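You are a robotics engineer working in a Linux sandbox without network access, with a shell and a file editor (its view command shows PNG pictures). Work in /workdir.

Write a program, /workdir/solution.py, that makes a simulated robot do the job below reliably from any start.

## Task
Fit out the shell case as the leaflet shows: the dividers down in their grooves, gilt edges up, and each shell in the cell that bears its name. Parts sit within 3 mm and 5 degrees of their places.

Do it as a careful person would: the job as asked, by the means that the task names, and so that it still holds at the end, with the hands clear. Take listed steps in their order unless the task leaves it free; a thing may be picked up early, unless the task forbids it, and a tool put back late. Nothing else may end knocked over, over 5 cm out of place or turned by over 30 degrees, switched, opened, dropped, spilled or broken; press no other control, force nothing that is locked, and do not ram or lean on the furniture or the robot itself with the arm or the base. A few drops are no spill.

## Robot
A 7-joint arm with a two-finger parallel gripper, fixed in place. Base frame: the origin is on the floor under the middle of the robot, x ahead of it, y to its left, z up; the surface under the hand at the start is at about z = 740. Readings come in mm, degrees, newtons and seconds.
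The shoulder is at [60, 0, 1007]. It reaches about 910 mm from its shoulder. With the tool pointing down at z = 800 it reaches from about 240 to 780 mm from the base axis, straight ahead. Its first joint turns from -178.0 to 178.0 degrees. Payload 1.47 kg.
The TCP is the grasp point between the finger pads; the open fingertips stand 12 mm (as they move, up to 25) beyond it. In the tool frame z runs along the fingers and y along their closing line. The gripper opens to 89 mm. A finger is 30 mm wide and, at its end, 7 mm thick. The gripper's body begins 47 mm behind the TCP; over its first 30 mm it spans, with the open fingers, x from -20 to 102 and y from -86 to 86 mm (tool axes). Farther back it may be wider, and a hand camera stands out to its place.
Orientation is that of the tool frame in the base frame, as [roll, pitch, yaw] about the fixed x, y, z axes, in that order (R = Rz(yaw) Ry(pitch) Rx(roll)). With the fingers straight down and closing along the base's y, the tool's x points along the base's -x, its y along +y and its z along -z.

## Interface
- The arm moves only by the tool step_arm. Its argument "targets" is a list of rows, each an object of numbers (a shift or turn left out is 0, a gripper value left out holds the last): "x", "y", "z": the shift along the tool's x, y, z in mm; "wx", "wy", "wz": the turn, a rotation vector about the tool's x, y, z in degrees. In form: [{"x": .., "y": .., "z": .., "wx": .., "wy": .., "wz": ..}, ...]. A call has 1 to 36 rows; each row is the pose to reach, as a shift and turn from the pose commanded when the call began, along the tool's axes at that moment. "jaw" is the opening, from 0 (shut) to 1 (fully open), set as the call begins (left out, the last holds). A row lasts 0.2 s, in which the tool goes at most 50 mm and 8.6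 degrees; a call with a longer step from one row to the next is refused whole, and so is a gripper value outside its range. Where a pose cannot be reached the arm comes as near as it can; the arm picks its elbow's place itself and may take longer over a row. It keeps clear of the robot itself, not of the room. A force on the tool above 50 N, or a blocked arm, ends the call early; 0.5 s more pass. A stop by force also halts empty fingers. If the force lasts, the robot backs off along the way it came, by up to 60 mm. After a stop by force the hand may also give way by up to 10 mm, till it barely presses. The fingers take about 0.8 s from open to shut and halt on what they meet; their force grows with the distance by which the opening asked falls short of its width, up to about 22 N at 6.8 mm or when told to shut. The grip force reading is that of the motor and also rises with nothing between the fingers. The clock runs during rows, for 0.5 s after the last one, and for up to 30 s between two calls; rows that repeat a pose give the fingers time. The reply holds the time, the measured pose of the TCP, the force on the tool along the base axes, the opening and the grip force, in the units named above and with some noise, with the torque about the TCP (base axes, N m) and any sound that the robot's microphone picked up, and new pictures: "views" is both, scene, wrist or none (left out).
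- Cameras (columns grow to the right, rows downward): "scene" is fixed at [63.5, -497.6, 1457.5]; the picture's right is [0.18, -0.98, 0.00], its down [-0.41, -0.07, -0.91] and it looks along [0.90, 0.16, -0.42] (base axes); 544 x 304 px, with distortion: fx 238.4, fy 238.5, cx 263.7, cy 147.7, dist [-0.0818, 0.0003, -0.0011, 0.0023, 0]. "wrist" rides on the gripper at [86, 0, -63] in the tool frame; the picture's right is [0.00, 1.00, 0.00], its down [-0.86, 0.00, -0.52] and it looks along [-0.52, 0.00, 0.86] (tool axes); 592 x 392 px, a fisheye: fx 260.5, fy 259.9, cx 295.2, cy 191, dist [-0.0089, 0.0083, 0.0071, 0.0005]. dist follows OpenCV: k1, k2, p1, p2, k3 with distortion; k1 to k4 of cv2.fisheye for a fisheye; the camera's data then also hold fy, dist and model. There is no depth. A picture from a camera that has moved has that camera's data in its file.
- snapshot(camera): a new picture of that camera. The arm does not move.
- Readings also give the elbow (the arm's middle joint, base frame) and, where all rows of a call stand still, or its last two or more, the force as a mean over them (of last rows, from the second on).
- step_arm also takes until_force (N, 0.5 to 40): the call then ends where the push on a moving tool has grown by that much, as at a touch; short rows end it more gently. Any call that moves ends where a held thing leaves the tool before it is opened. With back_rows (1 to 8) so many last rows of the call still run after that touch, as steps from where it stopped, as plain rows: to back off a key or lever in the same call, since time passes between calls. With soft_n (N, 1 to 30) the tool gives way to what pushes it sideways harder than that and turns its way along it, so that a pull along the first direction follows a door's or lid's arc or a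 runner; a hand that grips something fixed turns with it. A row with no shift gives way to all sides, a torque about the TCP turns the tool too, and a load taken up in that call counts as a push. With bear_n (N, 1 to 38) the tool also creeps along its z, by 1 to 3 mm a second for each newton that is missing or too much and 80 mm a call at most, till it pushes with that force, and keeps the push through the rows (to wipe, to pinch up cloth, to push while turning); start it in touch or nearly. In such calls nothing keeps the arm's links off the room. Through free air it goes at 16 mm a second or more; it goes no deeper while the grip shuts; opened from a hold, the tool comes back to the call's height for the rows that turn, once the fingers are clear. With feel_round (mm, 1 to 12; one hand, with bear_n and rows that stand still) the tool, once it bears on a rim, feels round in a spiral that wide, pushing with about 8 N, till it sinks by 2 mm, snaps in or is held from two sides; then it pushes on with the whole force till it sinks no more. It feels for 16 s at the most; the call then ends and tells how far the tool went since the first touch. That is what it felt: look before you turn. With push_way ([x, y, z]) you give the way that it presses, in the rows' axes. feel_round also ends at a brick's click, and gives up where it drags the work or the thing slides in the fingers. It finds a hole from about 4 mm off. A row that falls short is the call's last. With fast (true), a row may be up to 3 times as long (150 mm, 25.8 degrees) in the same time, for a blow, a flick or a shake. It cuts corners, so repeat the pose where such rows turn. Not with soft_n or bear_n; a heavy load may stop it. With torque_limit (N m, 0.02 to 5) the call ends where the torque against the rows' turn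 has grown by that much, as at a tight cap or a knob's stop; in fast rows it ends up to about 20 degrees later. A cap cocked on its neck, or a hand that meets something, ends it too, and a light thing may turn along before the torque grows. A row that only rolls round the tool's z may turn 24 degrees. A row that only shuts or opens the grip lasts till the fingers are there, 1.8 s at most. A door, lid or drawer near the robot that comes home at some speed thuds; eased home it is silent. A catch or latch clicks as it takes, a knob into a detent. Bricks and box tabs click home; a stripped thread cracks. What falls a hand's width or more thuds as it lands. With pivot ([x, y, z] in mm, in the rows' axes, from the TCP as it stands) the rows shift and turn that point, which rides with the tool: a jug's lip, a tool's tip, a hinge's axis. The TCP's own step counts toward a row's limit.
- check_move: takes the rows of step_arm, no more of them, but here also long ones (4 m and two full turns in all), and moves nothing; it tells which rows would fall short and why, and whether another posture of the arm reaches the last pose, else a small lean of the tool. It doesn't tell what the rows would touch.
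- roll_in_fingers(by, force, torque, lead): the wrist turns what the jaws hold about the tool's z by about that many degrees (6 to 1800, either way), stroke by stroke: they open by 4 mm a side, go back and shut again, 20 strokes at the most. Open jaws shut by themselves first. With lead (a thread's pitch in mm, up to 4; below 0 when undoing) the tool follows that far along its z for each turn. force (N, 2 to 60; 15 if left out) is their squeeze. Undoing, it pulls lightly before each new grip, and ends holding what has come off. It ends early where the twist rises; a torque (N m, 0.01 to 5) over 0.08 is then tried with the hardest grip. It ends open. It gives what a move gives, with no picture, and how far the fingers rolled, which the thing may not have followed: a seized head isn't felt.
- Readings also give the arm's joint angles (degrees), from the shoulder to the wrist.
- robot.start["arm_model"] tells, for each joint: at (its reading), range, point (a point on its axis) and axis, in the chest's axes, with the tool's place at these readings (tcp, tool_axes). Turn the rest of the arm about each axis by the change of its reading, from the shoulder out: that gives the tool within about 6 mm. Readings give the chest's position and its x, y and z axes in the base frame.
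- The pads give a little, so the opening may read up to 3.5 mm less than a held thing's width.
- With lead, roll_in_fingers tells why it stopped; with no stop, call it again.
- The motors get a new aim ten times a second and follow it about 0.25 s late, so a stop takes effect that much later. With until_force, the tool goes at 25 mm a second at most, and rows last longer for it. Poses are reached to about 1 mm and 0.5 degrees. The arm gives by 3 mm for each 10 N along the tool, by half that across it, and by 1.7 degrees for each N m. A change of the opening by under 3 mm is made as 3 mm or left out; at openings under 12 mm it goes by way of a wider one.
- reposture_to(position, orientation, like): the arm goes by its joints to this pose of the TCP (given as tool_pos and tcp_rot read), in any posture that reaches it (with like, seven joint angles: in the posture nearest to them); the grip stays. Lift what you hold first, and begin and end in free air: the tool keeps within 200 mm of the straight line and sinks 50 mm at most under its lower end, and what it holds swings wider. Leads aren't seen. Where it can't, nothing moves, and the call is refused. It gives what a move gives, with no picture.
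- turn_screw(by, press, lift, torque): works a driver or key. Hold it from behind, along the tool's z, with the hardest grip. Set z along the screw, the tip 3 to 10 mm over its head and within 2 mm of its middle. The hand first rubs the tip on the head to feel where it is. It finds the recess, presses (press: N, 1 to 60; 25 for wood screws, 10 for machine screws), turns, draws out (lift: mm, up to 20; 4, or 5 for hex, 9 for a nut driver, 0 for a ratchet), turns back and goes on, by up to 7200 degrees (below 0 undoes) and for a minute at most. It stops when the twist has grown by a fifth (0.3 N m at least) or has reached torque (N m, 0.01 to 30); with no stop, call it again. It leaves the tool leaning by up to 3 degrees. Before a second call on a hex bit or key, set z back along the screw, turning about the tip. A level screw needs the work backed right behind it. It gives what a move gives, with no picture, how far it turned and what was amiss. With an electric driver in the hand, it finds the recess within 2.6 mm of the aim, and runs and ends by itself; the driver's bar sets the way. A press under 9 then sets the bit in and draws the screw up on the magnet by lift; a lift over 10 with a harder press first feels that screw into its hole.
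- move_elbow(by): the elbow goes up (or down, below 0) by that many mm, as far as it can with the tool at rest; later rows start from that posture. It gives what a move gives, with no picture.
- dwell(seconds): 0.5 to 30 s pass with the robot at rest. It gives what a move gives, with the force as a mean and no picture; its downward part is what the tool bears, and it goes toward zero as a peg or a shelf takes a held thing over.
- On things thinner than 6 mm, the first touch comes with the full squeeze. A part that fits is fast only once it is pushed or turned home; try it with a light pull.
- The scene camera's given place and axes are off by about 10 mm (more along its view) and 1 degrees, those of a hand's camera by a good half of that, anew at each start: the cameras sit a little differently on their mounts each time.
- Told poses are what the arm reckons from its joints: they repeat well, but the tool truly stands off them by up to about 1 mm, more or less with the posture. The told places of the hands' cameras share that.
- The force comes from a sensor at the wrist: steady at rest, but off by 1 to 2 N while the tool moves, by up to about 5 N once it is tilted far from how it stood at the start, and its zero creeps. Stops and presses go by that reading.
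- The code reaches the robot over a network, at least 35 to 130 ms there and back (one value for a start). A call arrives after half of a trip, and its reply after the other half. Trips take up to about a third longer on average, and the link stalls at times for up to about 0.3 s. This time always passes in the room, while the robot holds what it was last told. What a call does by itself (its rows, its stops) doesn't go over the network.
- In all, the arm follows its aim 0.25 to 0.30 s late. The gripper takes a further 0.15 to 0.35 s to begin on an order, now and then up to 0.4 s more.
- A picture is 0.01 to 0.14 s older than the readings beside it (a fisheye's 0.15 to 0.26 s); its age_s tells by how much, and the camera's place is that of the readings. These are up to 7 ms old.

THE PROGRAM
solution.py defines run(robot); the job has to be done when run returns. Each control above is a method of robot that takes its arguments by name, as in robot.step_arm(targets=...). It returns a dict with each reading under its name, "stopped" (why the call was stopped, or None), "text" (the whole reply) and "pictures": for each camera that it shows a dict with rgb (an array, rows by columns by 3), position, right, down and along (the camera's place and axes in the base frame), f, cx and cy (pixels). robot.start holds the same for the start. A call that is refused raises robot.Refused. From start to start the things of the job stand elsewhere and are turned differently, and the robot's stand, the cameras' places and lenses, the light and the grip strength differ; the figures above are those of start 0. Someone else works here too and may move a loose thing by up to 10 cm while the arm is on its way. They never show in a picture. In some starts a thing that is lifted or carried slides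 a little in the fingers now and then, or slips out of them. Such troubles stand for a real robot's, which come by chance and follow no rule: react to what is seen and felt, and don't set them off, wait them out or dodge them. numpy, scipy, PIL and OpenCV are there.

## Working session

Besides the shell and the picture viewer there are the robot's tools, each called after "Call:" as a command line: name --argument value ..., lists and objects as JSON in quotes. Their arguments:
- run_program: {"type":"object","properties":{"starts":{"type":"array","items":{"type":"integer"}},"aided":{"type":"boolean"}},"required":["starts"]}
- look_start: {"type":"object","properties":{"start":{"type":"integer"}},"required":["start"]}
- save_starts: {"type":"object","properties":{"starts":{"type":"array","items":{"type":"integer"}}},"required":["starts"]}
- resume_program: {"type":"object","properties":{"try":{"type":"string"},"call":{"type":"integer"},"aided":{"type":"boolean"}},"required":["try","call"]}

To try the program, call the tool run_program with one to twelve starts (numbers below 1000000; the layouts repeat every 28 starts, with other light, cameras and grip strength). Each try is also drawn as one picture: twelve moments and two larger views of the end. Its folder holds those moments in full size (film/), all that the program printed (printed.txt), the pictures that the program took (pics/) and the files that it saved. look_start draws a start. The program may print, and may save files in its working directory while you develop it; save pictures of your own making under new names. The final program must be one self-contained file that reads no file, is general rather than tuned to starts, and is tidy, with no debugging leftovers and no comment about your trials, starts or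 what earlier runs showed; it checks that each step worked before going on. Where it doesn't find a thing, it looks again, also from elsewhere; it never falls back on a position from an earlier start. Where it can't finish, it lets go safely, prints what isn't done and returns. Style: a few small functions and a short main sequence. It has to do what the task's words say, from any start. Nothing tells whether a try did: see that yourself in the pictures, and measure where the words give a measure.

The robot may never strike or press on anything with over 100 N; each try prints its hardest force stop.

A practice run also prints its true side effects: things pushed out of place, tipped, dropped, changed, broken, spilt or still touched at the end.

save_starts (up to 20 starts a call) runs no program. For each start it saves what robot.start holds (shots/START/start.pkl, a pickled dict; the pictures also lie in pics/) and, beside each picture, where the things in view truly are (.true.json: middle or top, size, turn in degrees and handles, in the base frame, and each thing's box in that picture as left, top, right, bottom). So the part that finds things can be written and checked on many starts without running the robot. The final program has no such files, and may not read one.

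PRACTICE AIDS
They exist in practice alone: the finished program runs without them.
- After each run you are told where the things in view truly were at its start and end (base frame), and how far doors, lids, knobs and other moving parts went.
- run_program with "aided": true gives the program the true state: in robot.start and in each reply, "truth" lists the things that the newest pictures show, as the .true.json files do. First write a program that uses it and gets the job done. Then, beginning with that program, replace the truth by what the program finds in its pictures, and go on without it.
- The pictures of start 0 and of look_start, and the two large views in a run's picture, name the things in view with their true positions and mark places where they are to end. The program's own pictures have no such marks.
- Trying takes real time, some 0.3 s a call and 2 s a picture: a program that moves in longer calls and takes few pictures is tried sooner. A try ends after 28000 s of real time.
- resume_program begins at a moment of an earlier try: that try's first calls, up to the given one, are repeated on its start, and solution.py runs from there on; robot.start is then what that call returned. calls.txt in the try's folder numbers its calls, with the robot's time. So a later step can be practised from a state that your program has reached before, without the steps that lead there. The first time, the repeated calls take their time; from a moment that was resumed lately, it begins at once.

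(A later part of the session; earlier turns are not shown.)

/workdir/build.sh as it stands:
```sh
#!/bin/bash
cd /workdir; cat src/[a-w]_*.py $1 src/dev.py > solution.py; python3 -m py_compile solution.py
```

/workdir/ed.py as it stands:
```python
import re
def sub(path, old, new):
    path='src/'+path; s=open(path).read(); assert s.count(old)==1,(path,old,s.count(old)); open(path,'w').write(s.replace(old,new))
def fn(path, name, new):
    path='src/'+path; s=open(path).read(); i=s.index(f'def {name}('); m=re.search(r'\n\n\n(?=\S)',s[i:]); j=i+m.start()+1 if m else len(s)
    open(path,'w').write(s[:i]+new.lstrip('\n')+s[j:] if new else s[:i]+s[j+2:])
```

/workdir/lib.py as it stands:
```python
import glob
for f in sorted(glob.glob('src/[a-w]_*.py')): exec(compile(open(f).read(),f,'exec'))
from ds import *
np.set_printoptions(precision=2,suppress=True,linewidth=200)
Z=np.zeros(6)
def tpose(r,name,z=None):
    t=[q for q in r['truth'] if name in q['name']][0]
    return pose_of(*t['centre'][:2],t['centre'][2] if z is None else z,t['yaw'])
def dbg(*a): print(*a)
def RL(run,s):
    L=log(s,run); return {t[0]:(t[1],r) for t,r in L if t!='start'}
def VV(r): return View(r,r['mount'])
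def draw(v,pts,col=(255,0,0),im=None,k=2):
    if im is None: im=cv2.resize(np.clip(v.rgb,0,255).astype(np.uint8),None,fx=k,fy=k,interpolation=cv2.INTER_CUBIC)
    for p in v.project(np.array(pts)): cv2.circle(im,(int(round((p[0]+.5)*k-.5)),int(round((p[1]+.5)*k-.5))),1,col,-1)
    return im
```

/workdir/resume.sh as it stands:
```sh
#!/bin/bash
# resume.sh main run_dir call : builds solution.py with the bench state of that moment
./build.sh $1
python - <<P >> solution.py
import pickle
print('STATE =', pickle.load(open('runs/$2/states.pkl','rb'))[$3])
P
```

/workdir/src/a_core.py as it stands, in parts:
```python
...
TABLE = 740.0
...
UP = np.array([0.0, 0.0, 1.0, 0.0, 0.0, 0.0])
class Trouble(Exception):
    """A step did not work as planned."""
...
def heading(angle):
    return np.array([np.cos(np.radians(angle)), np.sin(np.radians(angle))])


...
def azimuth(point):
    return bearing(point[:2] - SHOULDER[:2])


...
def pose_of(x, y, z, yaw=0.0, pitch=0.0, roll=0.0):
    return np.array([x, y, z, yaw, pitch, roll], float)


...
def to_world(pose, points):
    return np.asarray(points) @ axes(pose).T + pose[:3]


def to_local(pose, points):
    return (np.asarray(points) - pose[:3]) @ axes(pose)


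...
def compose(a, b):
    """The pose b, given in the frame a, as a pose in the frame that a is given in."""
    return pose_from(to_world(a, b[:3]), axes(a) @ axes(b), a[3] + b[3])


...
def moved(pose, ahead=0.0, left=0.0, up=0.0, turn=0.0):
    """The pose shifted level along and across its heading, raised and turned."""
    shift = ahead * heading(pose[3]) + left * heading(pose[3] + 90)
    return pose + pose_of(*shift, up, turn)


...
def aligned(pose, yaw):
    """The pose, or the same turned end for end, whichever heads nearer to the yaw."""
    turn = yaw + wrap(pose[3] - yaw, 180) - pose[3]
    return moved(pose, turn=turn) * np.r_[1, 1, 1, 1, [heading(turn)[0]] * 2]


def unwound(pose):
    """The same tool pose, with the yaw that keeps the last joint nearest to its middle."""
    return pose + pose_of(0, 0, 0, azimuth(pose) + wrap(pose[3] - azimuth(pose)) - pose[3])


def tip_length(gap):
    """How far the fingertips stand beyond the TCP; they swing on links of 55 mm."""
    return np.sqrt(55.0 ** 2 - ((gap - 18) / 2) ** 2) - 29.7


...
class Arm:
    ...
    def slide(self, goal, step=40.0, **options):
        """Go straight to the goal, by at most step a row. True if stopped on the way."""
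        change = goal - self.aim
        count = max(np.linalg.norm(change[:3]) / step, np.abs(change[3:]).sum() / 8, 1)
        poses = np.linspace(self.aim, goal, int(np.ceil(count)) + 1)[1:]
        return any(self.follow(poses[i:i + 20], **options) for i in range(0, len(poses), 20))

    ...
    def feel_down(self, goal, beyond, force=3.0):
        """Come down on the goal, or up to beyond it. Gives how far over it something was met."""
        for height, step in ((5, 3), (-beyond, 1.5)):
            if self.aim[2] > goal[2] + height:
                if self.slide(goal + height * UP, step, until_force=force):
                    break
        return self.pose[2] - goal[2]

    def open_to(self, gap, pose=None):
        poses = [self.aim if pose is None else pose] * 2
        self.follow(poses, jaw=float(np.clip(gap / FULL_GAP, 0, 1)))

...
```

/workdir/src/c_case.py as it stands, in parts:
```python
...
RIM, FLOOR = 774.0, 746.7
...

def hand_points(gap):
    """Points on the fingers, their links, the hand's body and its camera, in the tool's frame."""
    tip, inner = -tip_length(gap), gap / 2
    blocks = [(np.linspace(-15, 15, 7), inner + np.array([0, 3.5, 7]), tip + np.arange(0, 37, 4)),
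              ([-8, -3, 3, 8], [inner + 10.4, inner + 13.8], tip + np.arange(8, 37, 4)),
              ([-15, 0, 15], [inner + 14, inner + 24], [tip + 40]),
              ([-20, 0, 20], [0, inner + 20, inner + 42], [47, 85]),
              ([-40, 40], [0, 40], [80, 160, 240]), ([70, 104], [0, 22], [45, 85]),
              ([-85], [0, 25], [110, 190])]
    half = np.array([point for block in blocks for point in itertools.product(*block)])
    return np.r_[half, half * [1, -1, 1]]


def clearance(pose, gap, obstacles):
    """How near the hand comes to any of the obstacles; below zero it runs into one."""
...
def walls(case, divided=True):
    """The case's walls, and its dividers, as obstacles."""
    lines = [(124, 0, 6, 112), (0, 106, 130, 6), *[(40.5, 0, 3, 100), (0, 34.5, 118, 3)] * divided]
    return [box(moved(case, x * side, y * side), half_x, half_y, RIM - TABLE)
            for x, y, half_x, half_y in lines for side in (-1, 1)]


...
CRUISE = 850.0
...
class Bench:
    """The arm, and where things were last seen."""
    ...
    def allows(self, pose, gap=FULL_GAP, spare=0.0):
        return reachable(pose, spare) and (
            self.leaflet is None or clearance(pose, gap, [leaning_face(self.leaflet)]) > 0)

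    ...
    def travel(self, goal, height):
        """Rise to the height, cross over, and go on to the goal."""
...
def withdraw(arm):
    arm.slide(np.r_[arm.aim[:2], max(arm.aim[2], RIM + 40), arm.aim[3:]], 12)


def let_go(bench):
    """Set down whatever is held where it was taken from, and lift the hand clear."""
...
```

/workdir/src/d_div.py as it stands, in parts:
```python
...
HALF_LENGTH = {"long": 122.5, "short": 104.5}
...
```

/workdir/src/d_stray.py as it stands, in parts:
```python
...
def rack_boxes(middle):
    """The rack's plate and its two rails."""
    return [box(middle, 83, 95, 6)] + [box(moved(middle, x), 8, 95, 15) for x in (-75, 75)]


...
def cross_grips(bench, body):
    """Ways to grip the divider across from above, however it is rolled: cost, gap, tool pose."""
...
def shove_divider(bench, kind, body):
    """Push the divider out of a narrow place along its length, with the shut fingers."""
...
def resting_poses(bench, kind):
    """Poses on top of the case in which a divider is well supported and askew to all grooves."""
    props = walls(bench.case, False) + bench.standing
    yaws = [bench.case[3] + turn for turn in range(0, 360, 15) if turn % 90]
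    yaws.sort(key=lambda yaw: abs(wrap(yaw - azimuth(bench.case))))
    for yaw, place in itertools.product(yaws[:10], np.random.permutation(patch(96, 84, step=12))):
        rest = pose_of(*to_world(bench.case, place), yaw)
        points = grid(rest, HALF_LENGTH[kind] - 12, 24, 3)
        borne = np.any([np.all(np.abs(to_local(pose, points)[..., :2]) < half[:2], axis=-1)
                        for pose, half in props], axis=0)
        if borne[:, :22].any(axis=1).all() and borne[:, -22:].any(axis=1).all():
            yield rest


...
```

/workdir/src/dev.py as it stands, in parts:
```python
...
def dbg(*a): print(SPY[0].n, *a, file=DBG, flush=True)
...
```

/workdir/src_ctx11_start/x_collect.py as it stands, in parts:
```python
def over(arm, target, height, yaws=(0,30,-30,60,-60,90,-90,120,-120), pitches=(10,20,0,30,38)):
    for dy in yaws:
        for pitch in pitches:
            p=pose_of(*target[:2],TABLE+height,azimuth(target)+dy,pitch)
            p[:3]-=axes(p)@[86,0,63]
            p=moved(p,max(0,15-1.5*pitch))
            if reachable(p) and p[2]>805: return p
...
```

```bash
cd /workdir && for s in 11 7; do echo == $s; grep -v "TILT\|held \|lower ()\|pressed\|TROUBLE dropped" runs/045_start$s/dbg.txt | cut -c1-170 | awk '/SEATED 1/{p=1} p' | grep -v "lower \[" | head -50; done; echo == 9;  grep -v "TILT\|held \|lower ()\|pressed\|TROUBLE dropped" runs/045_start9/dbg.txt | cut -c1-170 | head -50
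```

```text
== 11
287 SEATED 1
311 DROPPED short 0.15
339   stray 7.88 [521.5 349.3 767.3 168.4  -0.5  -5.5]
339    true [522.0, 347.0, 769.0] -11.0 0 [755.0, 783.0] err [-1.   2.1 -1.7] -0.6
346   shoved 1 0 [-98.2  20.7   0.6   0.1  -0.   -0.1] [-0.4 -0.2 -0.5]
373   stray 9.81 [432.7 364.7 768.2 169.3   0.4   4. ]
373    true [432.0, 366.0, 769.0] -11.0 0 [755.0, 783.0] err [ 1.  -1.1 -0.8] 0.3
379   across -0.4 32 [-0.1 -0.1 -0.5]
381   got 11.8 [-0.4 -1.  -0.6]
388   put down 8.7 11.8 [-0.6 -0.3  0.3]
436 TROUBLE the divider does not go into its groove
492 TROUBLE the divider does not go into its groove
548 TROUBLE the divider does not go into its groove
604 TROUBLE the divider does not go into its groove
660 TROUBLE the divider does not go into its groove
716 TROUBLE the divider does not go into its groove
== 7
278 SEATED 1
301 DROPPED short 0.04
327   stray 0.76 [571.  193.6 761.7   8.5   0.   70.9]
327    true [570.0, 198.0, 766.0] 8.0 48 [754.0, 777.0] err [ 0.4 -4.5 -4.3] 0.5
333   across -0.6 52 [-0.1  0.  -0.1]
335   got 12.2 [ 0.2 -0.9  0.4]
341   put down 1.2 12.2 [-0.4  0.1  0.3]
390 TROUBLE the divider does not go into its groove
446 TROUBLE the divider does not go into its groove
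480   stray 12.81 [604.5  60.6 787.2 165.    0.5  10. ]
480    true [605.0, 63.0, 787.0] -15.0 1 [773.0, 802.0] err [ 0.1 -2.4  0.2] 0.0
486   across -0.1 35 [-0.2 -0.1  0. ]
488   got 12.2 [-0.2 -0.2  0.2]
494   put down -0.1 12.2 [-0.2 -0.3 -0.2]
543 TROUBLE the divider does not go into its groove
599 TROUBLE the divider does not go into its groove
655 TROUBLE the divider does not go into its groove
711 TROUBLE the divider does not go into its groove
== 9
62 DROPPED long 0.51
91   stray 8.37 [ 563.3  476.6  761.2   21.8   -8.9 -104.9]
91    true [562.0, 476.0, 765.0] 21.0 95 [740.0, 789.0] err [ 1.4  0.1 -3.8] 0.8
97   across -0.3 53 [ 0.2 -0.2 -0.1]
99   got 28.1 [ 0.2 -0.1  0.1]
105   put down -1.6 28.1 [ 0.6 -0.2  0.6]
127   stray 8.15 [580.3 231.  776.3  38.2  -0.3  79.1]
127    true [580.0, 231.0, 777.0] 38.0 90 [774.0, 780.0] err [ 0.2 -0.2 -0.7] 0.2
132   across -0.8 53 [ 0.  -0.3  0.2]
134   got 27.5 [ 0.1 -0.3  0.3]
140   put down -1.0 27.5 [ 0.2 -0.3  0.6]
162   stray 8.99 [500.  363.1 776.3  38.3  -0.3  80.7]
162    true [500.0, 362.0, 777.0] 38.0 90 [774.0, 780.0] err [ 0.7  0.9 -0.7] 0.3
170   pinched 5.9 [0.2 0.3 0.2]
175   put down 9.2 5.9 [-0.1 -0.4  0.3]
209 SEATED 0
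229 DROPPED long 0.3
255   stray 11.96 [532.6 469.4 742.8   6.3  -0.2 -99.3]
255    true [533.0, 469.0, 743.0] 6.0 90 [740.0, 746.0] err [-0.3  0.5 -0.2] 0.3
261   across 4.1 53 [ 0.1 -0.8  0.9]
263 TROUBLE the fingers did not get the long divider
264 LOST 467.2 attempt>let_go>withdraw [562.2 471.9 790.8   6.1   0.1   0. ] gap 0.0
291   stray 12.05 [ 532.   470.2  743.2    6.3    0.1 -104.1]
291    true [533.0, 470.0, 743.0] 6.0 90 [740.0, 746.0] err [-1.   0.3  0.2] 0.3
297   across 3.7 53 [-0.1 -0.8  1.2]
299 TROUBLE the fingers did not get the long divider
300 LOST 533.8 attempt>let_go>withdraw [561.1 473.2 790.9   6.2   0.1  -0.1] gap 0.0
327   stray 11.77 [ 532.   473.5  741.3    5.     0.6 -106.5]
327    true [533.0, 473.0, 743.0] 5.0 90 [740.0, 746.0] err [-0.9  0.6 -1.7] 0.0
332   across 24.6 53 [ 0.4 -0.1  0.5]
332 TROUBLE the fingers came down on something by the long divider
356   stray 11.89 [ 532.3  473.4  741.     5.1    0.5 -108.4]
356    true [533.0, 473.0, 743.0] 5.0 90 [740.0, 746.0] err [-0.7  0.4 -2. ] 0.1
362   across 4.0 44 [ 0.1 -0.6  0.5]
364 TROUBLE the fingers did not get the long divider
388   stray 11.89 [ 532.4  473.6  741.8    4.9    0.3 -107.4]
388    true [533.0, 474.0, 743.0] 5.0 90 [740.0, 746.0] err [-0.7 -0.3 -1.2] -0.1
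394   across 4.0 45 [ 0.  -0.8  0.6]
396 TROUBLE the fingers did not get the long divider
420   stray 11.53 [ 532.5  474.4  741.1    4.3    0.3 -112.1]
420    true [533.0, 475.0, 743.0] 4.0 90 [740.0, 746.0] err [-0.6 -0.5 -1.9] 0.3
426   across 4.0 44 [ 0.4 -1.5  1. ]
428 TROUBLE the fingers did not get the long divider
```

```bash
cd /workdir && cat > e1.py <<'EOF'
from ed import *
fn('d_stray.py','cross_grips','''def cross_grips(bench, body):
    """Ways to grip the divider across from above, however it is rolled: cost, gap, tool pose."""
    around = walls(bench.case, False) + bench.standing + rack_boxes(bench.rack_middle)
    width, height = (np.abs(heading(body[5] + turn)) @ [6, 28] for turn in (0, 90))
    for along, pitch, room in itertools.product(range(-105, 106, 15), (0, 15, 30), (24, 16, 8)):
        spot = to_world(body, [along, 0, 0])
        levels = [level for level in (TABLE + 7, RIM + 1.5) if 0 < spot[2] - level + 7 < height / 2 + 7]
        levels += [RIM + 1.5] * int(spot[2] + height / 2 > RIM + 6 > spot[2] + 6)
        for level in (max(spot[2] - 7, TABLE), *levels):
            tips = pose_of(*spot[:2], level + 15 * heading(pitch)[1], aligned(body, azimuth(spot))[3], pitch)
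            tool = unwound(compose(tips, tip_length(width + room) * UP))
            free = min(clearance(tool, gap, around)
                       for gap in (width + room, width, 6 if spot[2] < RIM else width))
            if free > 0.5 and all(bench.allows(tool + up * UP, width + room) for up in (0, 60)):
                yield abs(along) + pitch - 3 * room - 15 * min(free, 4), width + room, tool
                break
''')
EOF
python - <<'EOF'
import re
s=open('/workdir/e1.py').read()
s=s.replace('''        levels = [level for level in (TABLE + 7, RIM + 1.5) if 0 < spot[2] - level + 7 < height / 2 + 7]
        levels += [RIM + 1.5] * int(spot[2] + height / 2 > RIM + 6 > spot[2] + 6)
        for level in (max(spot[2] - 7, TABLE), *levels):''','''        higher = [level for level in (TABLE + 7, RIM + 1.5) if level < spot[2] + height / 2 - 4]
        for level in np.maximum([TABLE, *higher], spot[2] - 7):''')
s+='''
fn('d_stray.py','shove_divider',\'\'\'def shove_divider(bench, kind, body):
    """Push the divider out of a narrow place along its length, with the shut fingers."""
    arm, line = bench.arm, aligned(body, azimuth(body))
    around = walls(bench.case, False) + bench.standing
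    for aside, pitch, side in itertools.product((0, 4, -4, 8, -8, 12, -12), (0, 20, 40), (1, -1)):
        end = to_world(line, [side * (HALF_LENGTH[kind] + 25), 0, 0])
        tips = pose_of(*end[:2], max(end[2] - 7, TABLE + 1.5) + 15 * heading(pitch)[1], line[3], pitch)
        start = unwound(compose(moved(tips, left=aside), tip_length(0) * UP))
        path = [moved(start, -side * way) for way in (0, 40, 80)]
        if all(clearance(pose, 0, around) > 1 and bench.allows(pose + up * UP, 0)
               for pose in path for up in (0, 50)):
            arm.open_to(0)
            bench.travel(start + 45 * UP, CRUISE)
            if arm.feel_down(start, 0) < 6:
                arm.slide(moved(arm.aim, -80 * side, up=1), 5, until_force=6)
                dbg('  shoved', side, aside, pitch, arm.pose - start, arm.force)
                arm.slide(moved(arm.aim, 3 * side))
                bench.left_at = moved(line, -70 * side)
                return withdraw(arm)
            withdraw(arm)
    raise Trouble(f"there is no way to take hold of the {kind} divider")
\'\'\')
'''
open('/workdir/e1.py','w').write(s)
EOF
python e1.py; grep -n "def cross_grips" -A22 src/d_stray.py; cat res.py; grep -n "DROPPED\|stray" runs/045_start7/dbg.txt runs/045_start11/dbg.txt runs/045_start9/dbg.txt | cut -c1-100 | head -40
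```

```text
95:def cross_grips(bench, body):
96-    """Ways to grip the divider across from above, however it is rolled: cost, gap, tool pose."""
97-    around = walls(bench.case, False) + bench.standing + rack_boxes(bench.rack_middle)
98-    width, height = (np.abs(heading(body[5] + turn)) @ [6, 28] for turn in (0, 90))
99-    for along, pitch, room in itertools.product(range(-105, 106, 15), (0, 15, 30), (24, 16, 8)):
100-        spot = to_world(body, [along, 0, 0])
101-        higher = [level for level in (TABLE + 7, RIM + 1.5) if level < spot[2] + height / 2 - 4]
102-        for level in np.maximum([TABLE, *higher], spot[2] - 7):
103-            tips = pose_of(*spot[:2], level + 15 * heading(pitch)[1], aligned(body, azimuth(spot))[3], pitch)
104-            tool = unwound(compose(tips, tip_length(width + room) * UP))
105-            free = min(clearance(tool, gap, around)
106-                       for gap in (width + room, width, 6 if spot[2] < RIM else width))
107-            if free > 0.5 and all(bench.allows(tool + up * UP, width + room) for up in (0, 60)):
108-                yield abs(along) + pitch - 3 * room - 15 * min(free, 4), width + room, tool
109-                break
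110-
111-
112-def shove_divider(bench, kind, body):
113-    """Push the divider out of a narrow place along its length, with the shut fingers."""
114-    arm, line = bench.arm, aligned(body, azimuth(body))
115-    around = walls(bench.case, False) + bench.standing
116-    for aside, pitch, side in itertools.product((0, 4, -4, 8, -8, 12, -12), (0, 20, 40), (1, -1)):
117-        end = to_world(line, [side * (HALF_LENGTH[kind] + 25), 0, 0])
# res.py main run_dir call : like resume.sh, adding the olive's first sighting where the state lacks it
import sys,pickle,re,subprocess
from lib import *
main,d,call=sys.argv[1],sys.argv[2],int(sys.argv[3])
st=dict(pickle.load(open(f'runs/{d}/states.pkl','rb'))[call])
if not st.get('backs'):
    run,s=d[:3],int(d.split('start')[1]); L=RL(run,s); sh=SHELLS[-1]
    for l in open(f'runs/{d}/dbg.txt'):
        if re.match(r'(\d+)  see olive',l):
            k=int(l.split()[0]); v=VV(L[k][1]); near=pose_of(*[float(x) for x in re.findall(r'\[([^\]]*)\]',l)[-1].split()][:3])
            st['backs']={'olive':np.round(speckles(v,sh,measure_shell(v,sh,near,np.array(st['case'])).pose).astype(float),2).tolist()}; break
for a in sys.argv[4:]: exec(a)
subprocess.run(['./build.sh',main]); open('solution.py','a').write(f'STATE = {st}\n')
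runs/045_start7/dbg.txt:2:62 DROPPED long 0.64
runs/045_start7/dbg.txt:4:90   stray 6.92 [ 601.4  105.7  767.8  130.3    9.2 -112.4]
runs/045_start7/dbg.txt:10:131   stray 9.0 [605.5  71.  776.9 164.9   1.  -85.6]
runs/045_start7/dbg.txt:22:202 DROPPED long 0.92
runs/045_start7/dbg.txt:24:230   stray 11.25 [568.2  28.2 775.4  99.2   7.7  -1.9]
runs/045_start7/dbg.txt:35:301 DROPPED short 0.04
runs/045_start7/dbg.txt:37:327   stray 0.76 [571.  193.6 761.7   8.5   0.   70.9]
runs/045_start7/dbg.txt:77:480   stray 12.81 [604.5  60.6 787.2 165.    0.5  10. ]
runs/045_start11/dbg.txt:3:64 DROPPED long 0.54
runs/045_start11/dbg.txt:5:94   stray 5.63 [571.9 306.8 775.8  39.2  -0.6  77.1]
runs/045_start11/dbg.txt:10:134   stray 9.4 [551.5 151.2 776.2  16.3   0.1  76.2]
runs/045_start11/dbg.txt:22:209 DROPPED long 0.94
runs/045_start11/dbg.txt:24:240   stray 12.71 [518.  150.3 774.1  87.3   7.2  -2.6]
runs/045_start11/dbg.txt:33:311 DROPPED short 0.15
runs/045_start11/dbg.txt:35:339   stray 7.88 [521.5 349.3 767.3 168.4  -0.5  -5.5]
runs/045_start11/dbg.txt:38:373   stray 9.81 [432.7 364.7 768.2 169.3   0.4   4. ]
runs/045_start9/dbg.txt:4:62 DROPPED long 0.51
runs/045_start9/dbg.txt:6:91   stray 8.37 [ 563.3  476.6  761.2   21.8   -8.9 -104.9]
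runs/045_start9/dbg.txt:11:127   stray 8.15 [580.3 231.  776.3  38.2  -0.3  79.1]
runs/045_start9/dbg.txt:16:162   stray 8.99 [500.  363.1 776.3  38.3  -0.3  80.7]
runs/045_start9/dbg.txt:27:229 DROPPED long 0.3
runs/045_start9/dbg.txt:29:255   stray 11.96 [532.6 469.4 742.8   6.3  -0.2 -99.3]
runs/045_start9/dbg.txt:34:291   stray 12.05 [ 532.   470.2  743.2    6.3    0.1 -104.1]
runs/045_start9/dbg.txt:39:327   stray 11.77 [ 532.   473.5  741.3    5.     0.6 -106.5]
runs/045_start9/dbg.txt:43:356   stray 11.89 [ 532.3  473.4  741.     5.1    0.5 -108.4]
runs/045_start9/dbg.txt:47:388   stray 11.89 [ 532.4  473.6  741.8    4.9    0.3 -107.4]
runs/045_start9/dbg.txt:51:420   stray 11.53 [ 532.5  474.4  741.1    4.3    0.3 -112.1]
```

```bash
cd /workdir && cat > e1.py <<'EOF'
from ed import *
fn('d_stray.py','cross_grips','''def cross_grips(bench, body):
    """Ways to grip the divider across from above, however it is rolled: cost, gap, tool pose."""
    plate, *rails = rack_boxes(bench.rack_middle)
    width, height = (np.abs(heading(body[5] + turn)) @ [6, 28] for turn in (0, 90))
    for along, pitch, room in itertools.product(range(-105, 106, 15), (0, 15, 30), (24, 16, 8)):
        spot = to_world(body, [along, 0, 0])
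        around = walls(bench.case, False) + bench.standing + rails + [plate] * (not over(plate, spot))
        gaps = width + room, width, 6 if spot[2] < RIM else width
        for level in [max(spot[2] - 7, TABLE)] + [RIM + 2] * int(RIM + 6 < spot[2] + height / 2 < RIM + 20):
            tips = pose_of(*spot[:2], level + 15 * heading(pitch)[1], aligned(body, azimuth(spot))[3], pitch)
            tool = unwound(compose(tips, tip_length(gaps[0]) * UP))
            free = min(clearance(tool, gap, around) for gap in gaps)
            if free > 0.5 and all(bench.allows(tool + up * UP, gaps[0]) for up in (0, 60)):
                yield abs(along) + pitch - 3 * room - 15 * min(free, 4), gaps[0], tool
                break
''')
sub('d_stray.py','''        borne = np.any([np.all(np.abs(to_local(pose, points)[..., :2]) < half[:2], axis=-1)
                        for pose, half in props], axis=0)''','''        borne = np.any([over(prop, points) for prop in props], axis=0)''')
sub('c_case.py','''def hand_points(gap):''','''def over(obstacle, points):
    """Which points lie over the obstacle, or in it."""
    middle, half = obstacle
    return np.all(np.abs(to_local(middle, points)[..., :2]) < half[:2], axis=-1)


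def hand_points(gap):''')
sub('d_stray.py','''RIM + 6 < spot[2] + height / 2 < RIM + 20):''','''spot[2] < RIM < spot[2] + height / 2 - 6):''')
EOF
python e1.py; cat > src/x_one.py <<'EOF'


def attempt(bench, step, *arguments, tries=3):
    for left in reversed(range(tries)):
        try:
            return step(bench, *arguments)
        except (Trouble, bench.arm.robot.Refused) as trouble:
            dbg('TROUBLE', trouble)
            let_go(bench)
            if not left:
                raise Trouble(trouble) from None

def run(robot):
    bench = Bench(robot); arm = bench.arm
    try:
        attempt(bench, fit_divider, bench.index, tries=4); print('SEATED')
    except Trouble as e: print('FAILED', e)
EOF
sed -n 300,312p runs/045_start7/calls_log.txt | cut -c1-120; python res.py src/x_one.py 045_start7 305 "st['index']=2"
```

```text
300 494.5 attempt>fit_divider [565.6, 234.3, 828.8, 8.1, 15.0, 0.0] e [-0.5, -0.4, -0.2, -0.2] F [0.0, 0.1, -0.1] [-0.01
301 495.8 attempt>fit_divider>DROP [578.8, 145.6, 827.1, 5.7, 15.1, 0.0] e [0.3, 0.0, -0.3, 0.1] F [-0.3, 0.1, -0.3] [0.
302 496.6 attempt>let_go>withdraw [578.6, 145.6, 827.7, 5.7, 15.1, -0.1] e [0.1, 0.0, 0.3, 0.1] F [0.1, 0.0, 0.2] [0.02,
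303 498.6 attempt>fit_divider>open_to [578.7, 145.6, 827.7, 5.7, 15.1, -0.1] e [0.2, 0.0, 0.3, 0.1] F [-0.1, 0.1, 0.1] [
304 499.4 look_down>look_from>travel [578.4, 145.2, 849.9, 5.7, 15.1, -0.1] e [-0.1, -0.4, -0.1, 0.1] F [0.2, 0.1, 0.3] 
305 500.8 look_down>look_from>travel [538.0, -0.6, 886.9, -0.2, 15.1, 0.2] e [-0.2, -0.3, 0.0, -0.2] F [0.3, -0.2, 0.0] 
306 501.9 look_down>look_from>look [538.5, -0.3, 886.9, -0.2, 15.1, 0.1] e [0.4, 0.1, 0.0, -0.1] F [0.1, 0.1, 0.2] [0.0,
307 503.0 fit_divider>regain_divider>open_to [538.5, -0.3, 886.9, -0.2, 15.1, 0.1] e [0.4, 0.1, 0.0, -0.1] F [0.0, 0.3, 
308 505.0 look_down>look_from>travel [506.4, 207.1, 896.5, 25.0, 14.9, -0.0] e [-0.1, 0.2, -0.4, 0.1] F [-0.1, 0.1, 0.0]
309 506.0 look_down>look_from>look [506.9, 206.7, 896.9, 25.0, 14.9, -0.0] e [0.4, -0.3, 0.1, 0.1] F [0.0, 0.0, 0.1] [0.
310 507.1 regain_divider>locate_divider>open_to [506.9, 206.7, 896.9, 25.0, 14.9, -0.0] e [0.4, -0.3, 0.1, 0.1] F [0.1, 
311 507.9 look_down>look_from>travel [540.5, 200.7, 901.7, 22.8, 17.3, 0.0] e [0.6, 1.0, -0.0, 0.2] F [0.2, -0.2, -0.2] 
312 508.9 look_down>look_from>travel [552.2, 159.4, 911.6, 18.1, 22.2, -0.1] e [0.0, -0.4, -0.0, 0.1] F [-0.3, 0.1, -0.1
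```

Call:
resume_program --try "045_start7" --call 305 --aided true

```text
start 7: the program ran to its end; ended at 886 s after 213 calls; force stops 0; side effects: none; picture: runs/046_start7/film.png
truly, at the start (base frame, mm): shell case middle [605.0, 0.0, 757.0], turned -90.0 degrees; long divider middle [553.0, 331.0, 760.0], turned 8.0 degrees; long divider middle [560.0, 283.0, 760.0], turned 8.0 degrees; short divider middle [567.0, 236.0, 760.0], turned 8.0 degrees; short divider middle [574.0, 188.0, 760.0], turned 8.0 degrees; small scallop shell middle [830.0, -319.0, 747.0], turned -6.0 degrees; small whelk shell middle [630.0, -299.0, 753.0], turned 5.0 degrees; small cockle shell middle [795.0, -186.0, 750.0], turned 119.0 degrees; small cowrie shell middle [399.0, -282.0, 750.0], turned -137.0 degrees; small red starfish middle [679.0, -204.0, 747.0], turned 78.0 degrees; small moon snail shell middle [759.0, -388.0, 750.0], turned -11.0 degrees; small turret shell middle [425.0, -83.0, 749.0], turned -41.0 degrees; small urchin shell middle [562.0, -360.0, 751.0], turned -156.0 degrees; small olive shell middle [772.0, -87.0, 750.0], turned -34.0 degrees
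truly, at the end (base frame, mm): shell case middle [605.0, 0.0, 757.0], turned -90.0 degrees; long divider middle [639.0, 0.0, 760.0], turned -90.0 degrees; long divider middle [570.0, 0.0, 760.0], turned -90.0 degrees; short divider middle [606.0, -40.0, 760.0], turned 0.0 degrees; short divider middle [574.0, 186.0, 760.0], turned 8.0 degrees; small scallop shell middle [830.0, -319.0, 747.0], turned -6.0 degrees; small whelk shell middle [630.0, -299.0, 753.0], turned 5.0 degrees; small cockle shell middle [795.0, -186.0, 750.0], turned 119.0 degrees; small cowrie shell middle [399.0, -282.0, 750.0], turned -137.0 degrees; small red starfish middle [679.0, -204.0, 747.0], turned 78.0 degrees; small moon snail shell middle [759.0, -388.0, 750.0], turned -11.0 degrees; small turret shell middle [425.0, -83.0, 749.0], turned -41.0 degrees; small urchin shell middle [562.0, -360.0, 751.0], turned -156.0 degrees; small olive shell middle [772.0, -87.0, 750.0], turned -34.0 degrees; divider block middle [563.0, 259.0, 747.0], turned 8.0 degrees; shell case leaflet middle [955.0, -54.0, 873.0], turned -91.0 degrees
SEATED
```

```bash
cd /workdir && cat > dv.sh <<'EOF'
#!/bin/bash
grep -v "TILT\|held \|lower ()\|pressed\|TROUBLE dropped\|lower \[" runs/$1/dbg.txt | cut -c1-160 | head -${2:-60}
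EOF
chmod +x dv.sh; ./dv.sh 046_start7; python res.py src/x_one.py 045_start9 233 "st['index']=1"
```

```text
24   stray 0.75 [571.  193.7 761.6   8.5  -0.   71.6]
24    true [570.0, 198.0, 766.0] 8.0 48 [754.0, 777.0] err [ 0.4 -4.4 -4.4] 0.5
31   shoved 1 12 0 [-79.  -12.1   1.1  -0.   -0.1   0. ] [0.  0.2 0.1]
58   stray 1.95 [525.2 223.8 758.3  28.5   2.2 126.9]
58    true [532.0, 199.0, 756.0] 9.0 90 [746.0, 766.0] err [-2.8 25.5  2.3] 19.5
62   across 6.6 50 [0.  0.2 0.8]
64 TROUBLE the fingers did not get the short divider
93   stray 2.35 [524.1 224.6 758.9  26.1   2.5 121.3]
93    true [531.0, 202.0, 756.0] 8.0 90 [746.0, 766.0] err [-3.7 23.4  2.9] 18.1
97   across 6.2 51 [0.1 0.2 0.4]
99 TROUBLE the fingers did not get the short divider
100 LOST 694.1 attempt>let_go>withdraw [537.8 230.7 806.   25.9   0.3  -0.1] gap 0.0
125   stray 3.25 [527.4 214.5 756.6 182.9   2.2 115.3]
125    true [527.0, 216.0, 756.0] 3.0 90 [746.0, 767.0] err [ 0.3 -1.5  0.6] -0.1
131   across 0.2 52 [-0.1  0.   0.2]
133   got 28.1 [-0.2  0.1  0.2]
138   put down 6.9 28.1 [-0.4 -0.1  0.8]
162   stray 9.8 [603.7 -23.5 776.9 165.5   0.1 -79.6]
162    true [604.0, -23.0, 777.0] -14.0 90 [774.0, 780.0] err [-0.1 -0.6 -0.1] -0.5
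170   pinched 6.1 [-0.3 -0.3  0.1]
175   put down 8.2 6.1 [-0.4 -0.3  1. ]
```

Call:
resume_program --try "045_start9" --call 233 --aided true

```text
start 9: the program ran to its end; ended at 679 s after 148 calls; force stops 0; side effects: none; picture: runs/047_start9/film.png
truly, at the start (base frame, mm): shell case middle [541.0, 297.0, 757.0], turned -97.0 degrees; long divider middle [505.0, 659.0, 760.0], turned 4.0 degrees; long divider middle [508.0, 611.0, 760.0], turned 4.0 degrees; short divider middle [511.0, 563.0, 760.0], turned 4.0 degrees; short divider middle [515.0, 515.0, 760.0], turned 4.0 degrees; small scallop shell middle [728.0, 305.0, 747.0], turned -166.0 degrees; small whelk shell middle [326.0, -125.0, 753.0], turned 5.0 degrees; small cockle shell middle [536.0, -38.0, 750.0], turned 157.0 degrees; small cowrie shell middle [721.0, -121.0, 750.0], turned 121.0 degrees; small red starfish middle [455.0, 8.0, 747.0], turned -106.0 degrees; small moon snail shell middle [727.0, 146.0, 750.0], turned 61.0 degrees; small turret shell middle [713.0, 41.0, 749.0], turned 101.0 degrees; small urchin shell middle [553.0, 105.0, 751.0], turned 61.0 degrees; small olive shell middle [622.0, -92.0, 750.0], turned 27.0 degrees
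truly, at the end (base frame, mm): shell case middle [541.0, 297.0, 757.0], turned -97.0 degrees; long divider middle [576.0, 293.0, 760.0], turned 83.0 degrees; long divider middle [507.0, 301.0, 760.0], turned 83.0 degrees; short divider middle [511.0, 563.0, 760.0], turned 4.0 degrees; short divider middle [514.0, 517.0, 760.0], turned 4.0 degrees; small scallop shell middle [728.0, 305.0, 747.0], turned -166.0 degrees; small whelk shell middle [326.0, -125.0, 753.0], turned 5.0 degrees; small cockle shell middle [536.0, -38.0, 750.0], turned 157.0 degrees; small cowrie shell middle [721.0, -121.0, 750.0], turned 121.0 degrees; small red starfish middle [455.0, 8.0, 747.0], turned -106.0 degrees; small moon snail shell middle [727.0, 146.0, 750.0], turned 61.0 degrees; small turret shell middle [713.0, 41.0, 749.0], turned 101.0 degrees; small urchin shell middle [553.0, 105.0, 751.0], turned 61.0 degrees; small olive shell middle [622.0, -92.0, 750.0], turned 27.0 degrees; divider block middle [510.0, 587.0, 747.0], turned 4.0 degrees; shell case leaflet middle [909.0, 312.0, 873.0], turned -89.0 degrees
SEATED
```

```bash
cd /workdir && ./build.sh src/x_dropdiv.py
```

```text
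(no output)
```

Call:
run_program --starts '[22,1,3,8,14,18]' --aided true

```text
start 22: the program ran to its end; ended at 3969 s after 2005 calls; force stops 0; side effects: none; picture: runs/048_start22/film.png
truly, at the start (base frame, mm): shell case middle [474.0, 49.0, 757.0], turned -175.0 degrees; long divider middle [657.0, 387.0, 760.0], turned -8.0 degrees; long divider middle [651.0, 339.0, 760.0], turned -8.0 degrees; short divider middle [644.0, 292.0, 760.0], turned -8.0 degrees; short divider middle [637.0, 244.0, 760.0], turned -8.0 degrees; small scallop shell middle [717.0, -127.0, 747.0], turned -114.0 degrees; small whelk shell middle [719.0, -356.0, 753.0], turned -85.0 degrees; small cockle shell middle [539.0, -398.0, 750.0], turned 59.0 degrees; small cowrie shell middle [634.0, -147.0, 750.0], turned -94.0 degrees; small red starfish middle [776.0, -247.0, 747.0], turned 103.0 degrees; small moon snail shell middle [548.0, -141.0, 750.0], turned -107.0 degrees; small turret shell middle [556.0, -288.0, 749.0], turned 78.0 degrees; small urchin shell middle [668.0, 75.0, 751.0], turned 140.0 degrees; small olive shell middle [399.0, -257.0, 750.0], turned 159.0 degrees
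truly, at the end (base frame, mm): shell case middle [474.0, 49.0, 757.0], turned -175.0 degrees; long divider middle [477.0, 15.0, 760.0], turned 5.0 degrees; long divider middle [471.0, 84.0, 760.0], turned 5.0 degrees; short divider middle [438.0, 48.0, 777.0], turned 80.0 degrees; short divider middle [637.0, 244.0, 760.0], turned -8.0 degrees; small scallop shell middle [717.0, -127.0, 747.0], turned -114.0 degrees; small whelk shell middle [719.0, -356.0, 753.0], turned -85.0 degrees; small cockle shell middle [539.0, -398.0, 750.0], turned 59.0 degrees; small cowrie shell middle [634.0, -147.0, 750.0], turned -94.0 degrees; small red starfish middle [776.0, -247.0, 747.0], turned 103.0 degrees; small moon snail shell middle [548.0, -141.0, 750.0], turned -107.0 degrees; small turret shell middle [556.0, -288.0, 749.0], turned 78.0 degrees; small urchin shell middle [668.0, 75.0, 751.0], turned 140.0 degrees; small olive shell middle [399.0, -257.0, 750.0], turned 159.0 degrees; divider block middle [647.0, 315.0, 747.0], turned -8.0 degrees
FAILED the short divider cannot be stood up again

start 1: the program ran to its end; ended at 610 s after 383 calls; force stops 0; side effects: none; picture: runs/048_start1/film.png
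truly, at the start (base frame, mm): shell case middle [568.0, 157.0, 757.0], turned 173.0 degrees; long divider middle [578.0, 493.0, 760.0], turned 4.0 degrees; long divider middle [582.0, 445.0, 760.0], turned 4.0 degrees; short divider middle [586.0, 397.0, 760.0], turned 4.0 degrees; short divider middle [589.0, 349.0, 760.0], turned 4.0 degrees; small scallop shell middle [540.0, -251.0, 747.0], turned -96.0 degrees; small whelk shell middle [715.0, -43.0, 753.0], turned 41.0 degrees; small cockle shell middle [380.0, -157.0, 750.0], turned -125.0 degrees; small cowrie shell middle [316.0, -18.0, 750.0], turned 74.0 degrees; small red starfish middle [756.0, 55.0, 747.0], turned 7.0 degrees; small moon snail shell middle [637.0, -19.0, 750.0], turned 155.0 degrees; small turret shell middle [642.0, -120.0, 749.0], turned 61.0 degrees; small urchin shell middle [319.0, 72.0, 751.0], turned 147.0 degrees; small olive shell middle [444.0, -80.0, 750.0], turned -148.0 degrees
truly, at the end (base frame, mm): shell case middle [568.0, 157.0, 757.0], turned 173.0 degrees; long divider middle [631.0, 462.0, 758.0], turned -9.0 degrees; long divider middle [564.0, 123.0, 760.0], turned -7.0 degrees; short divider middle [580.0, 405.0, 760.0], turned -10.0 degrees; short divider middle [549.0, 361.0, 760.0], turned -9.0 degrees; small scallop shell middle [540.0, -251.0, 747.0], turned -96.0 degrees; small whelk shell middle [715.0, -43.0, 753.0], turned 41.0 degrees; small cockle shell middle [380.0, -157.0, 750.0], turned -125.0 degrees; small cowrie shell middle [316.0, -18.0, 750.0], turned 74.0 degrees; small red starfish middle [756.0, 55.0, 747.0], turned 7.0 degrees; small moon snail shell middle [637.0, -19.0, 750.0], turned 155.0 degrees; small turret shell middle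 [642.0, -120.0, 749.0], turned 61.0 degrees; small urchin shell middle [319.0, 72.0, 751.0], turned 147.0 degrees; divider block middle [585.0, 429.0, 747.0], turned -10.0 degrees; shell case leaflet middle [906.0, 158.0, 873.0], turned -87.0 degrees
FAILED there is no long divider in the rack

start 3: the program ran to its end; ended at 974 s after 563 calls; force stops 0; side effects: none; picture: runs/048_start3/film.png
truly, at the start (base frame, mm): shell case middle [388.0, 73.0, 757.0], turned 94.0 degrees; long divider middle [676.0, 465.0, 760.0], turned -6.0 degrees; long divider middle [671.0, 418.0, 760.0], turned -6.0 degrees; short divider middle [666.0, 370.0, 760.0], turned -6.0 degrees; short divider middle [661.0, 322.0, 760.0], turned -6.0 degrees; small scallop shell middle [584.0, -152.0, 747.0], turned -13.0 degrees; small whelk shell middle [731.0, -47.0, 753.0], turned -115.0 degrees; small cockle shell middle [650.0, -41.0, 750.0], turned 86.0 degrees; small cowrie shell middle [366.0, -133.0, 750.0], turned -11.0 degrees; small red starfish middle [677.0, 69.0, 747.0], turned 119.0 degrees; small moon snail shell middle [448.0, -138.0, 750.0], turned -94.0 degrees; small turret shell middle [678.0, -151.0, 749.0], turned 151.0 degrees; small urchin shell middle [574.0, 78.0, 751.0], turned -41.0 degrees; small olive shell middle [597.0, -271.0, 750.0], turned 42.0 degrees
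truly, at the end (base frame, mm): shell case middle [388.0, 73.0, 757.0], turned 94.0 degrees; long divider middle [354.0, 71.0, 760.0], turned 94.0 degrees; long divider middle [423.0, 76.0, 760.0], turned 94.0 degrees; short divider middle [386.0, 114.0, 760.0], turned 4.0 degrees; short divider middle [391.0, 33.0, 760.0], turned 4.0 degrees; small scallop shell middle [584.0, -152.0, 747.0], turned -13.0 degrees; small whelk shell middle [731.0, -47.0, 753.0], turned -115.0 degrees; small cockle shell middle [650.0, -41.0, 750.0], turned 86.0 degrees; small cowrie shell middle [366.0, -133.0, 750.0], turned -11.0 degrees; small red starfish middle [677.0, 69.0, 747.0], turned 119.0 degrees; small moon snail shell middle [448.0, -138.0, 750.0], turned -94.0 degrees; small urchin shell middle [574.0, 78.0, 751.0], turned -41.0 degrees; small olive shell middle [597.0, -271.0, 750.0], turned 42.0 degrees; divider block middle [668.0, 389.0, 747.0], turned -6.0 degrees

start 8: the program ran to its end; ended at 717 s after 388 calls; force stops 0; side effects: none; picture: runs/048_start8/film.png
truly, at the start (base frame, mm): shell case middle [430.0, 340.0, 757.0], turned -90.0 degrees; long divider middle [460.0, 663.0, 760.0], turned -4.0 degrees; long divider middle [456.0, 615.0, 760.0], turned -4.0 degrees; short divider middle [453.0, 567.0, 760.0], turned -4.0 degrees; short divider middle [449.0, 519.0, 760.0], turned -4.0 degrees; small scallop shell middle [458.0, 95.0, 747.0], turned -31.0 degrees; small whelk shell middle [760.0, 67.0, 753.0], turned -169.0 degrees; small cockle shell middle [436.0, -62.0, 750.0], turned 135.0 degrees; small cowrie shell middle [364.0, 51.0, 750.0], turned -122.0 degrees; small red starfish middle [634.0,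 -53.0, 747.0], turned -98.0 degrees; small moon snail shell middle [627.0, 51.0, 750.0], turned 130.0 degrees; small turret shell middle [604.0, 320.0, 749.0], turned -3.0 degrees; small urchin shell middle [670.0, 128.0, 751.0], turned 171.0 degrees; small olive shell middle [661.0, 229.0, 750.0], turned -146.0 degrees; divider block middle [455.0, 591.0, 747.0], turned -4.0 degrees
truly, at the end (base frame, mm): shell case middle [430.0, 340.0, 757.0], turned -90.0 degrees; long divider middle [465.0, 340.0, 760.0], turned 90.0 degrees; long divider middle [521.0, 545.0, 758.0], turned -2.0 degrees; short divider middle [481.0, 568.0, 760.0], turned -1.0 degrees; short divider middle [480.0, 520.0, 760.0], turned -1.0 degrees; small scallop shell middle [458.0, 95.0, 747.0], turned -31.0 degrees; small whelk shell middle [760.0, 67.0, 753.0], turned -169.0 degrees; small cockle shell middle [436.0, -62.0, 750.0], turned 135.0 degrees; small cowrie shell middle [364.0, 51.0, 750.0], turned -122.0 degrees; small red starfish middle [634.0, -53.0, 747.0], turned -98.0 degrees; small moon snail shell middle [627.0, 51.0, 750.0], turned 130.0 degrees; small turret shell middle [604.0, 320.0, 749.0], turned -3.0 degrees; small urchin shell middle [670.0, 128.0, 751.0], turned 171.0 degrees; small olive shell middle [661.0, 229.0, 750.0], turned -146.0 degrees; divider block middle [482.0, 592.0, 747.0], turned -1.0 degrees
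FAILED there is no way to take hold of the long divider

start 14: the program ran to its end; ended at 1234 s after 731 calls; force stops 0; side effects: none; picture: runs/048_start14/film.png
truly, at the start (base frame, mm): shell case middle [546.0, 155.0, 757.0], turned -94.0 degrees; long divider middle [474.0, 495.0, 760.0], turned 28.0 degrees; long divider middle [496.0, 453.0, 760.0], turned 28.0 degrees; short divider middle [519.0, 410.0, 760.0], turned 28.0 degrees; short divider middle [541.0, 368.0, 760.0], turned 28.0 degrees; small scallop shell middle [339.0, -148.0, 747.0], turned 105.0 degrees; small whelk shell middle [636.0, -44.0, 753.0], turned -100.0 degrees; small cockle shell middle [351.0, -9.0, 750.0], turned -146.0 degrees; small cowrie shell middle [501.0, -216.0, 750.0], turned 82.0 degrees; small red starfish middle [822.0, -128.0, 747.0], turned 60.0 degrees; small moon snail shell middle [612.0, -265.0, 750.0], turned 78.0 degrees; small turret shell middle [537.0, -115.0, 749.0], turned -56.0 degrees; small urchin shell middle [425.0, -28.0, 751.0], turned 3.0 degrees; small olive shell middle [658.0, -186.0, 750.0], turned -23.0 degrees; divider block middle [508.0, 432.0, 747.0], turned 28.0 degrees
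truly, at the end (base frame, mm): shell case middle [546.0, 155.0, 757.0], turned -94.0 degrees; long divider middle [580.0, 152.0, 760.0], turned 86.0 degrees; long divider middle [511.0, 157.0, 760.0], turned 86.0 degrees; short divider middle [543.0, 114.0, 760.0], turned -4.0 degrees; short divider middle [549.0, 195.0, 760.0], turned 176.0 degrees; small scallop shell middle [339.0, -148.0, 747.0], turned 105.0 degrees; small whelk shell middle [636.0, -44.0, 753.0], turned -100.0 degrees; small cockle shell middle [351.0, -9.0, 750.0], turned -146.0 degrees; small cowrie shell middle [501.0, -216.0, 750.0], turned 82.0 degrees; small red starfish middle [822.0, -128.0, 747.0], turned 60.0 degrees; small moon snail shell middle [612.0, -265.0, 750.0], turned 78.0 degrees; small turret shell middle [537.0, -115.0, 749.0], turned -56.0 degrees; small urchin shell middle [425.0, -28.0, 751.0], turned 3.0 degrees; small olive shell middle [658.0, -186.0, 750.0], turned -23.0 degrees; divider block middle [507.0, 432.0, 747.0], turned 28.0 degrees; shell case leaflet middle [846.0, 175.0, 873.0], turned -84.0 degrees

start 18: the program ran to its end; ended at 1050 s after 623 calls; force stops 0; side effects: none; picture: runs/048_start18/film.png
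truly, at the start (base frame, mm): shell case middle [549.0, 257.0, 757.0], turned -92.0 degrees; long divider middle [542.0, 615.0, 760.0], turned -12.0 degrees; long divider middle [532.0, 568.0, 760.0], turned -12.0 degrees; short divider middle [522.0, 521.0, 760.0], turned -12.0 degrees; short divider middle [512.0, 475.0, 760.0], turned -12.0 degrees; small scallop shell middle [430.0, -102.0, 747.0], turned -86.0 degrees; small whelk shell middle [765.0, -154.0, 753.0], turned -57.0 degrees; small cockle shell middle [368.0, 187.0, 750.0], turned -175.0 degrees; small cowrie shell middle [361.0, -53.0, 750.0], turned 174.0 degrees; small red starfish middle [593.0, 14.0, 747.0], turned 52.0 degrees; small moon snail shell middle [707.0, -49.0, 750.0], turned 84.0 degrees; small turret shell middle [420.0, 84.0, 749.0], turned 164.0 degrees; small urchin shell middle [716.0, 128.0, 751.0], turned -61.0 degrees; small olive shell middle [585.0, -61.0, 750.0], turned -173.0 degrees; divider block middle [527.0, 545.0, 747.0], turned -12.0 degrees
truly, at the end (base frame, mm): shell case middle [549.0, 257.0, 757.0], turned -92.0 degrees; long divider middle [583.0, 255.0, 760.0], turned 88.0 degrees; long divider middle [514.0, 258.0, 760.0], turned 88.0 degrees; short divider middle [548.0, 216.0, 760.0], turned -2.0 degrees; short divider middle [551.0, 297.0, 760.0], turned -2.0 degrees; small scallop shell middle [430.0, -102.0, 747.0], turned -86.0 degrees; small whelk shell middle [765.0, -154.0, 753.0], turned -57.0 degrees; small cockle shell middle [368.0, 187.0, 750.0], turned -175.0 degrees; small cowrie shell middle [361.0, -53.0, 750.0], turned 174.0 degrees; small red starfish middle [593.0, 14.0, 747.0], turned 52.0 degrees; small moon snail shell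 middle [707.0, -49.0, 750.0], turned 84.0 degrees; small turret shell middle [420.0, 84.0, 749.0], turned 164.0 degrees; small urchin shell middle [716.0, 128.0, 751.0], turned -61.0 degrees; small olive shell middle [585.0, -61.0, 750.0], turned -173.0 degrees; divider block middle [527.0, 545.0, 747.0], turned -12.0 degrees; shell case leaflet middle [867.0, 275.0, 873.0], turned -92.0 degrees
```

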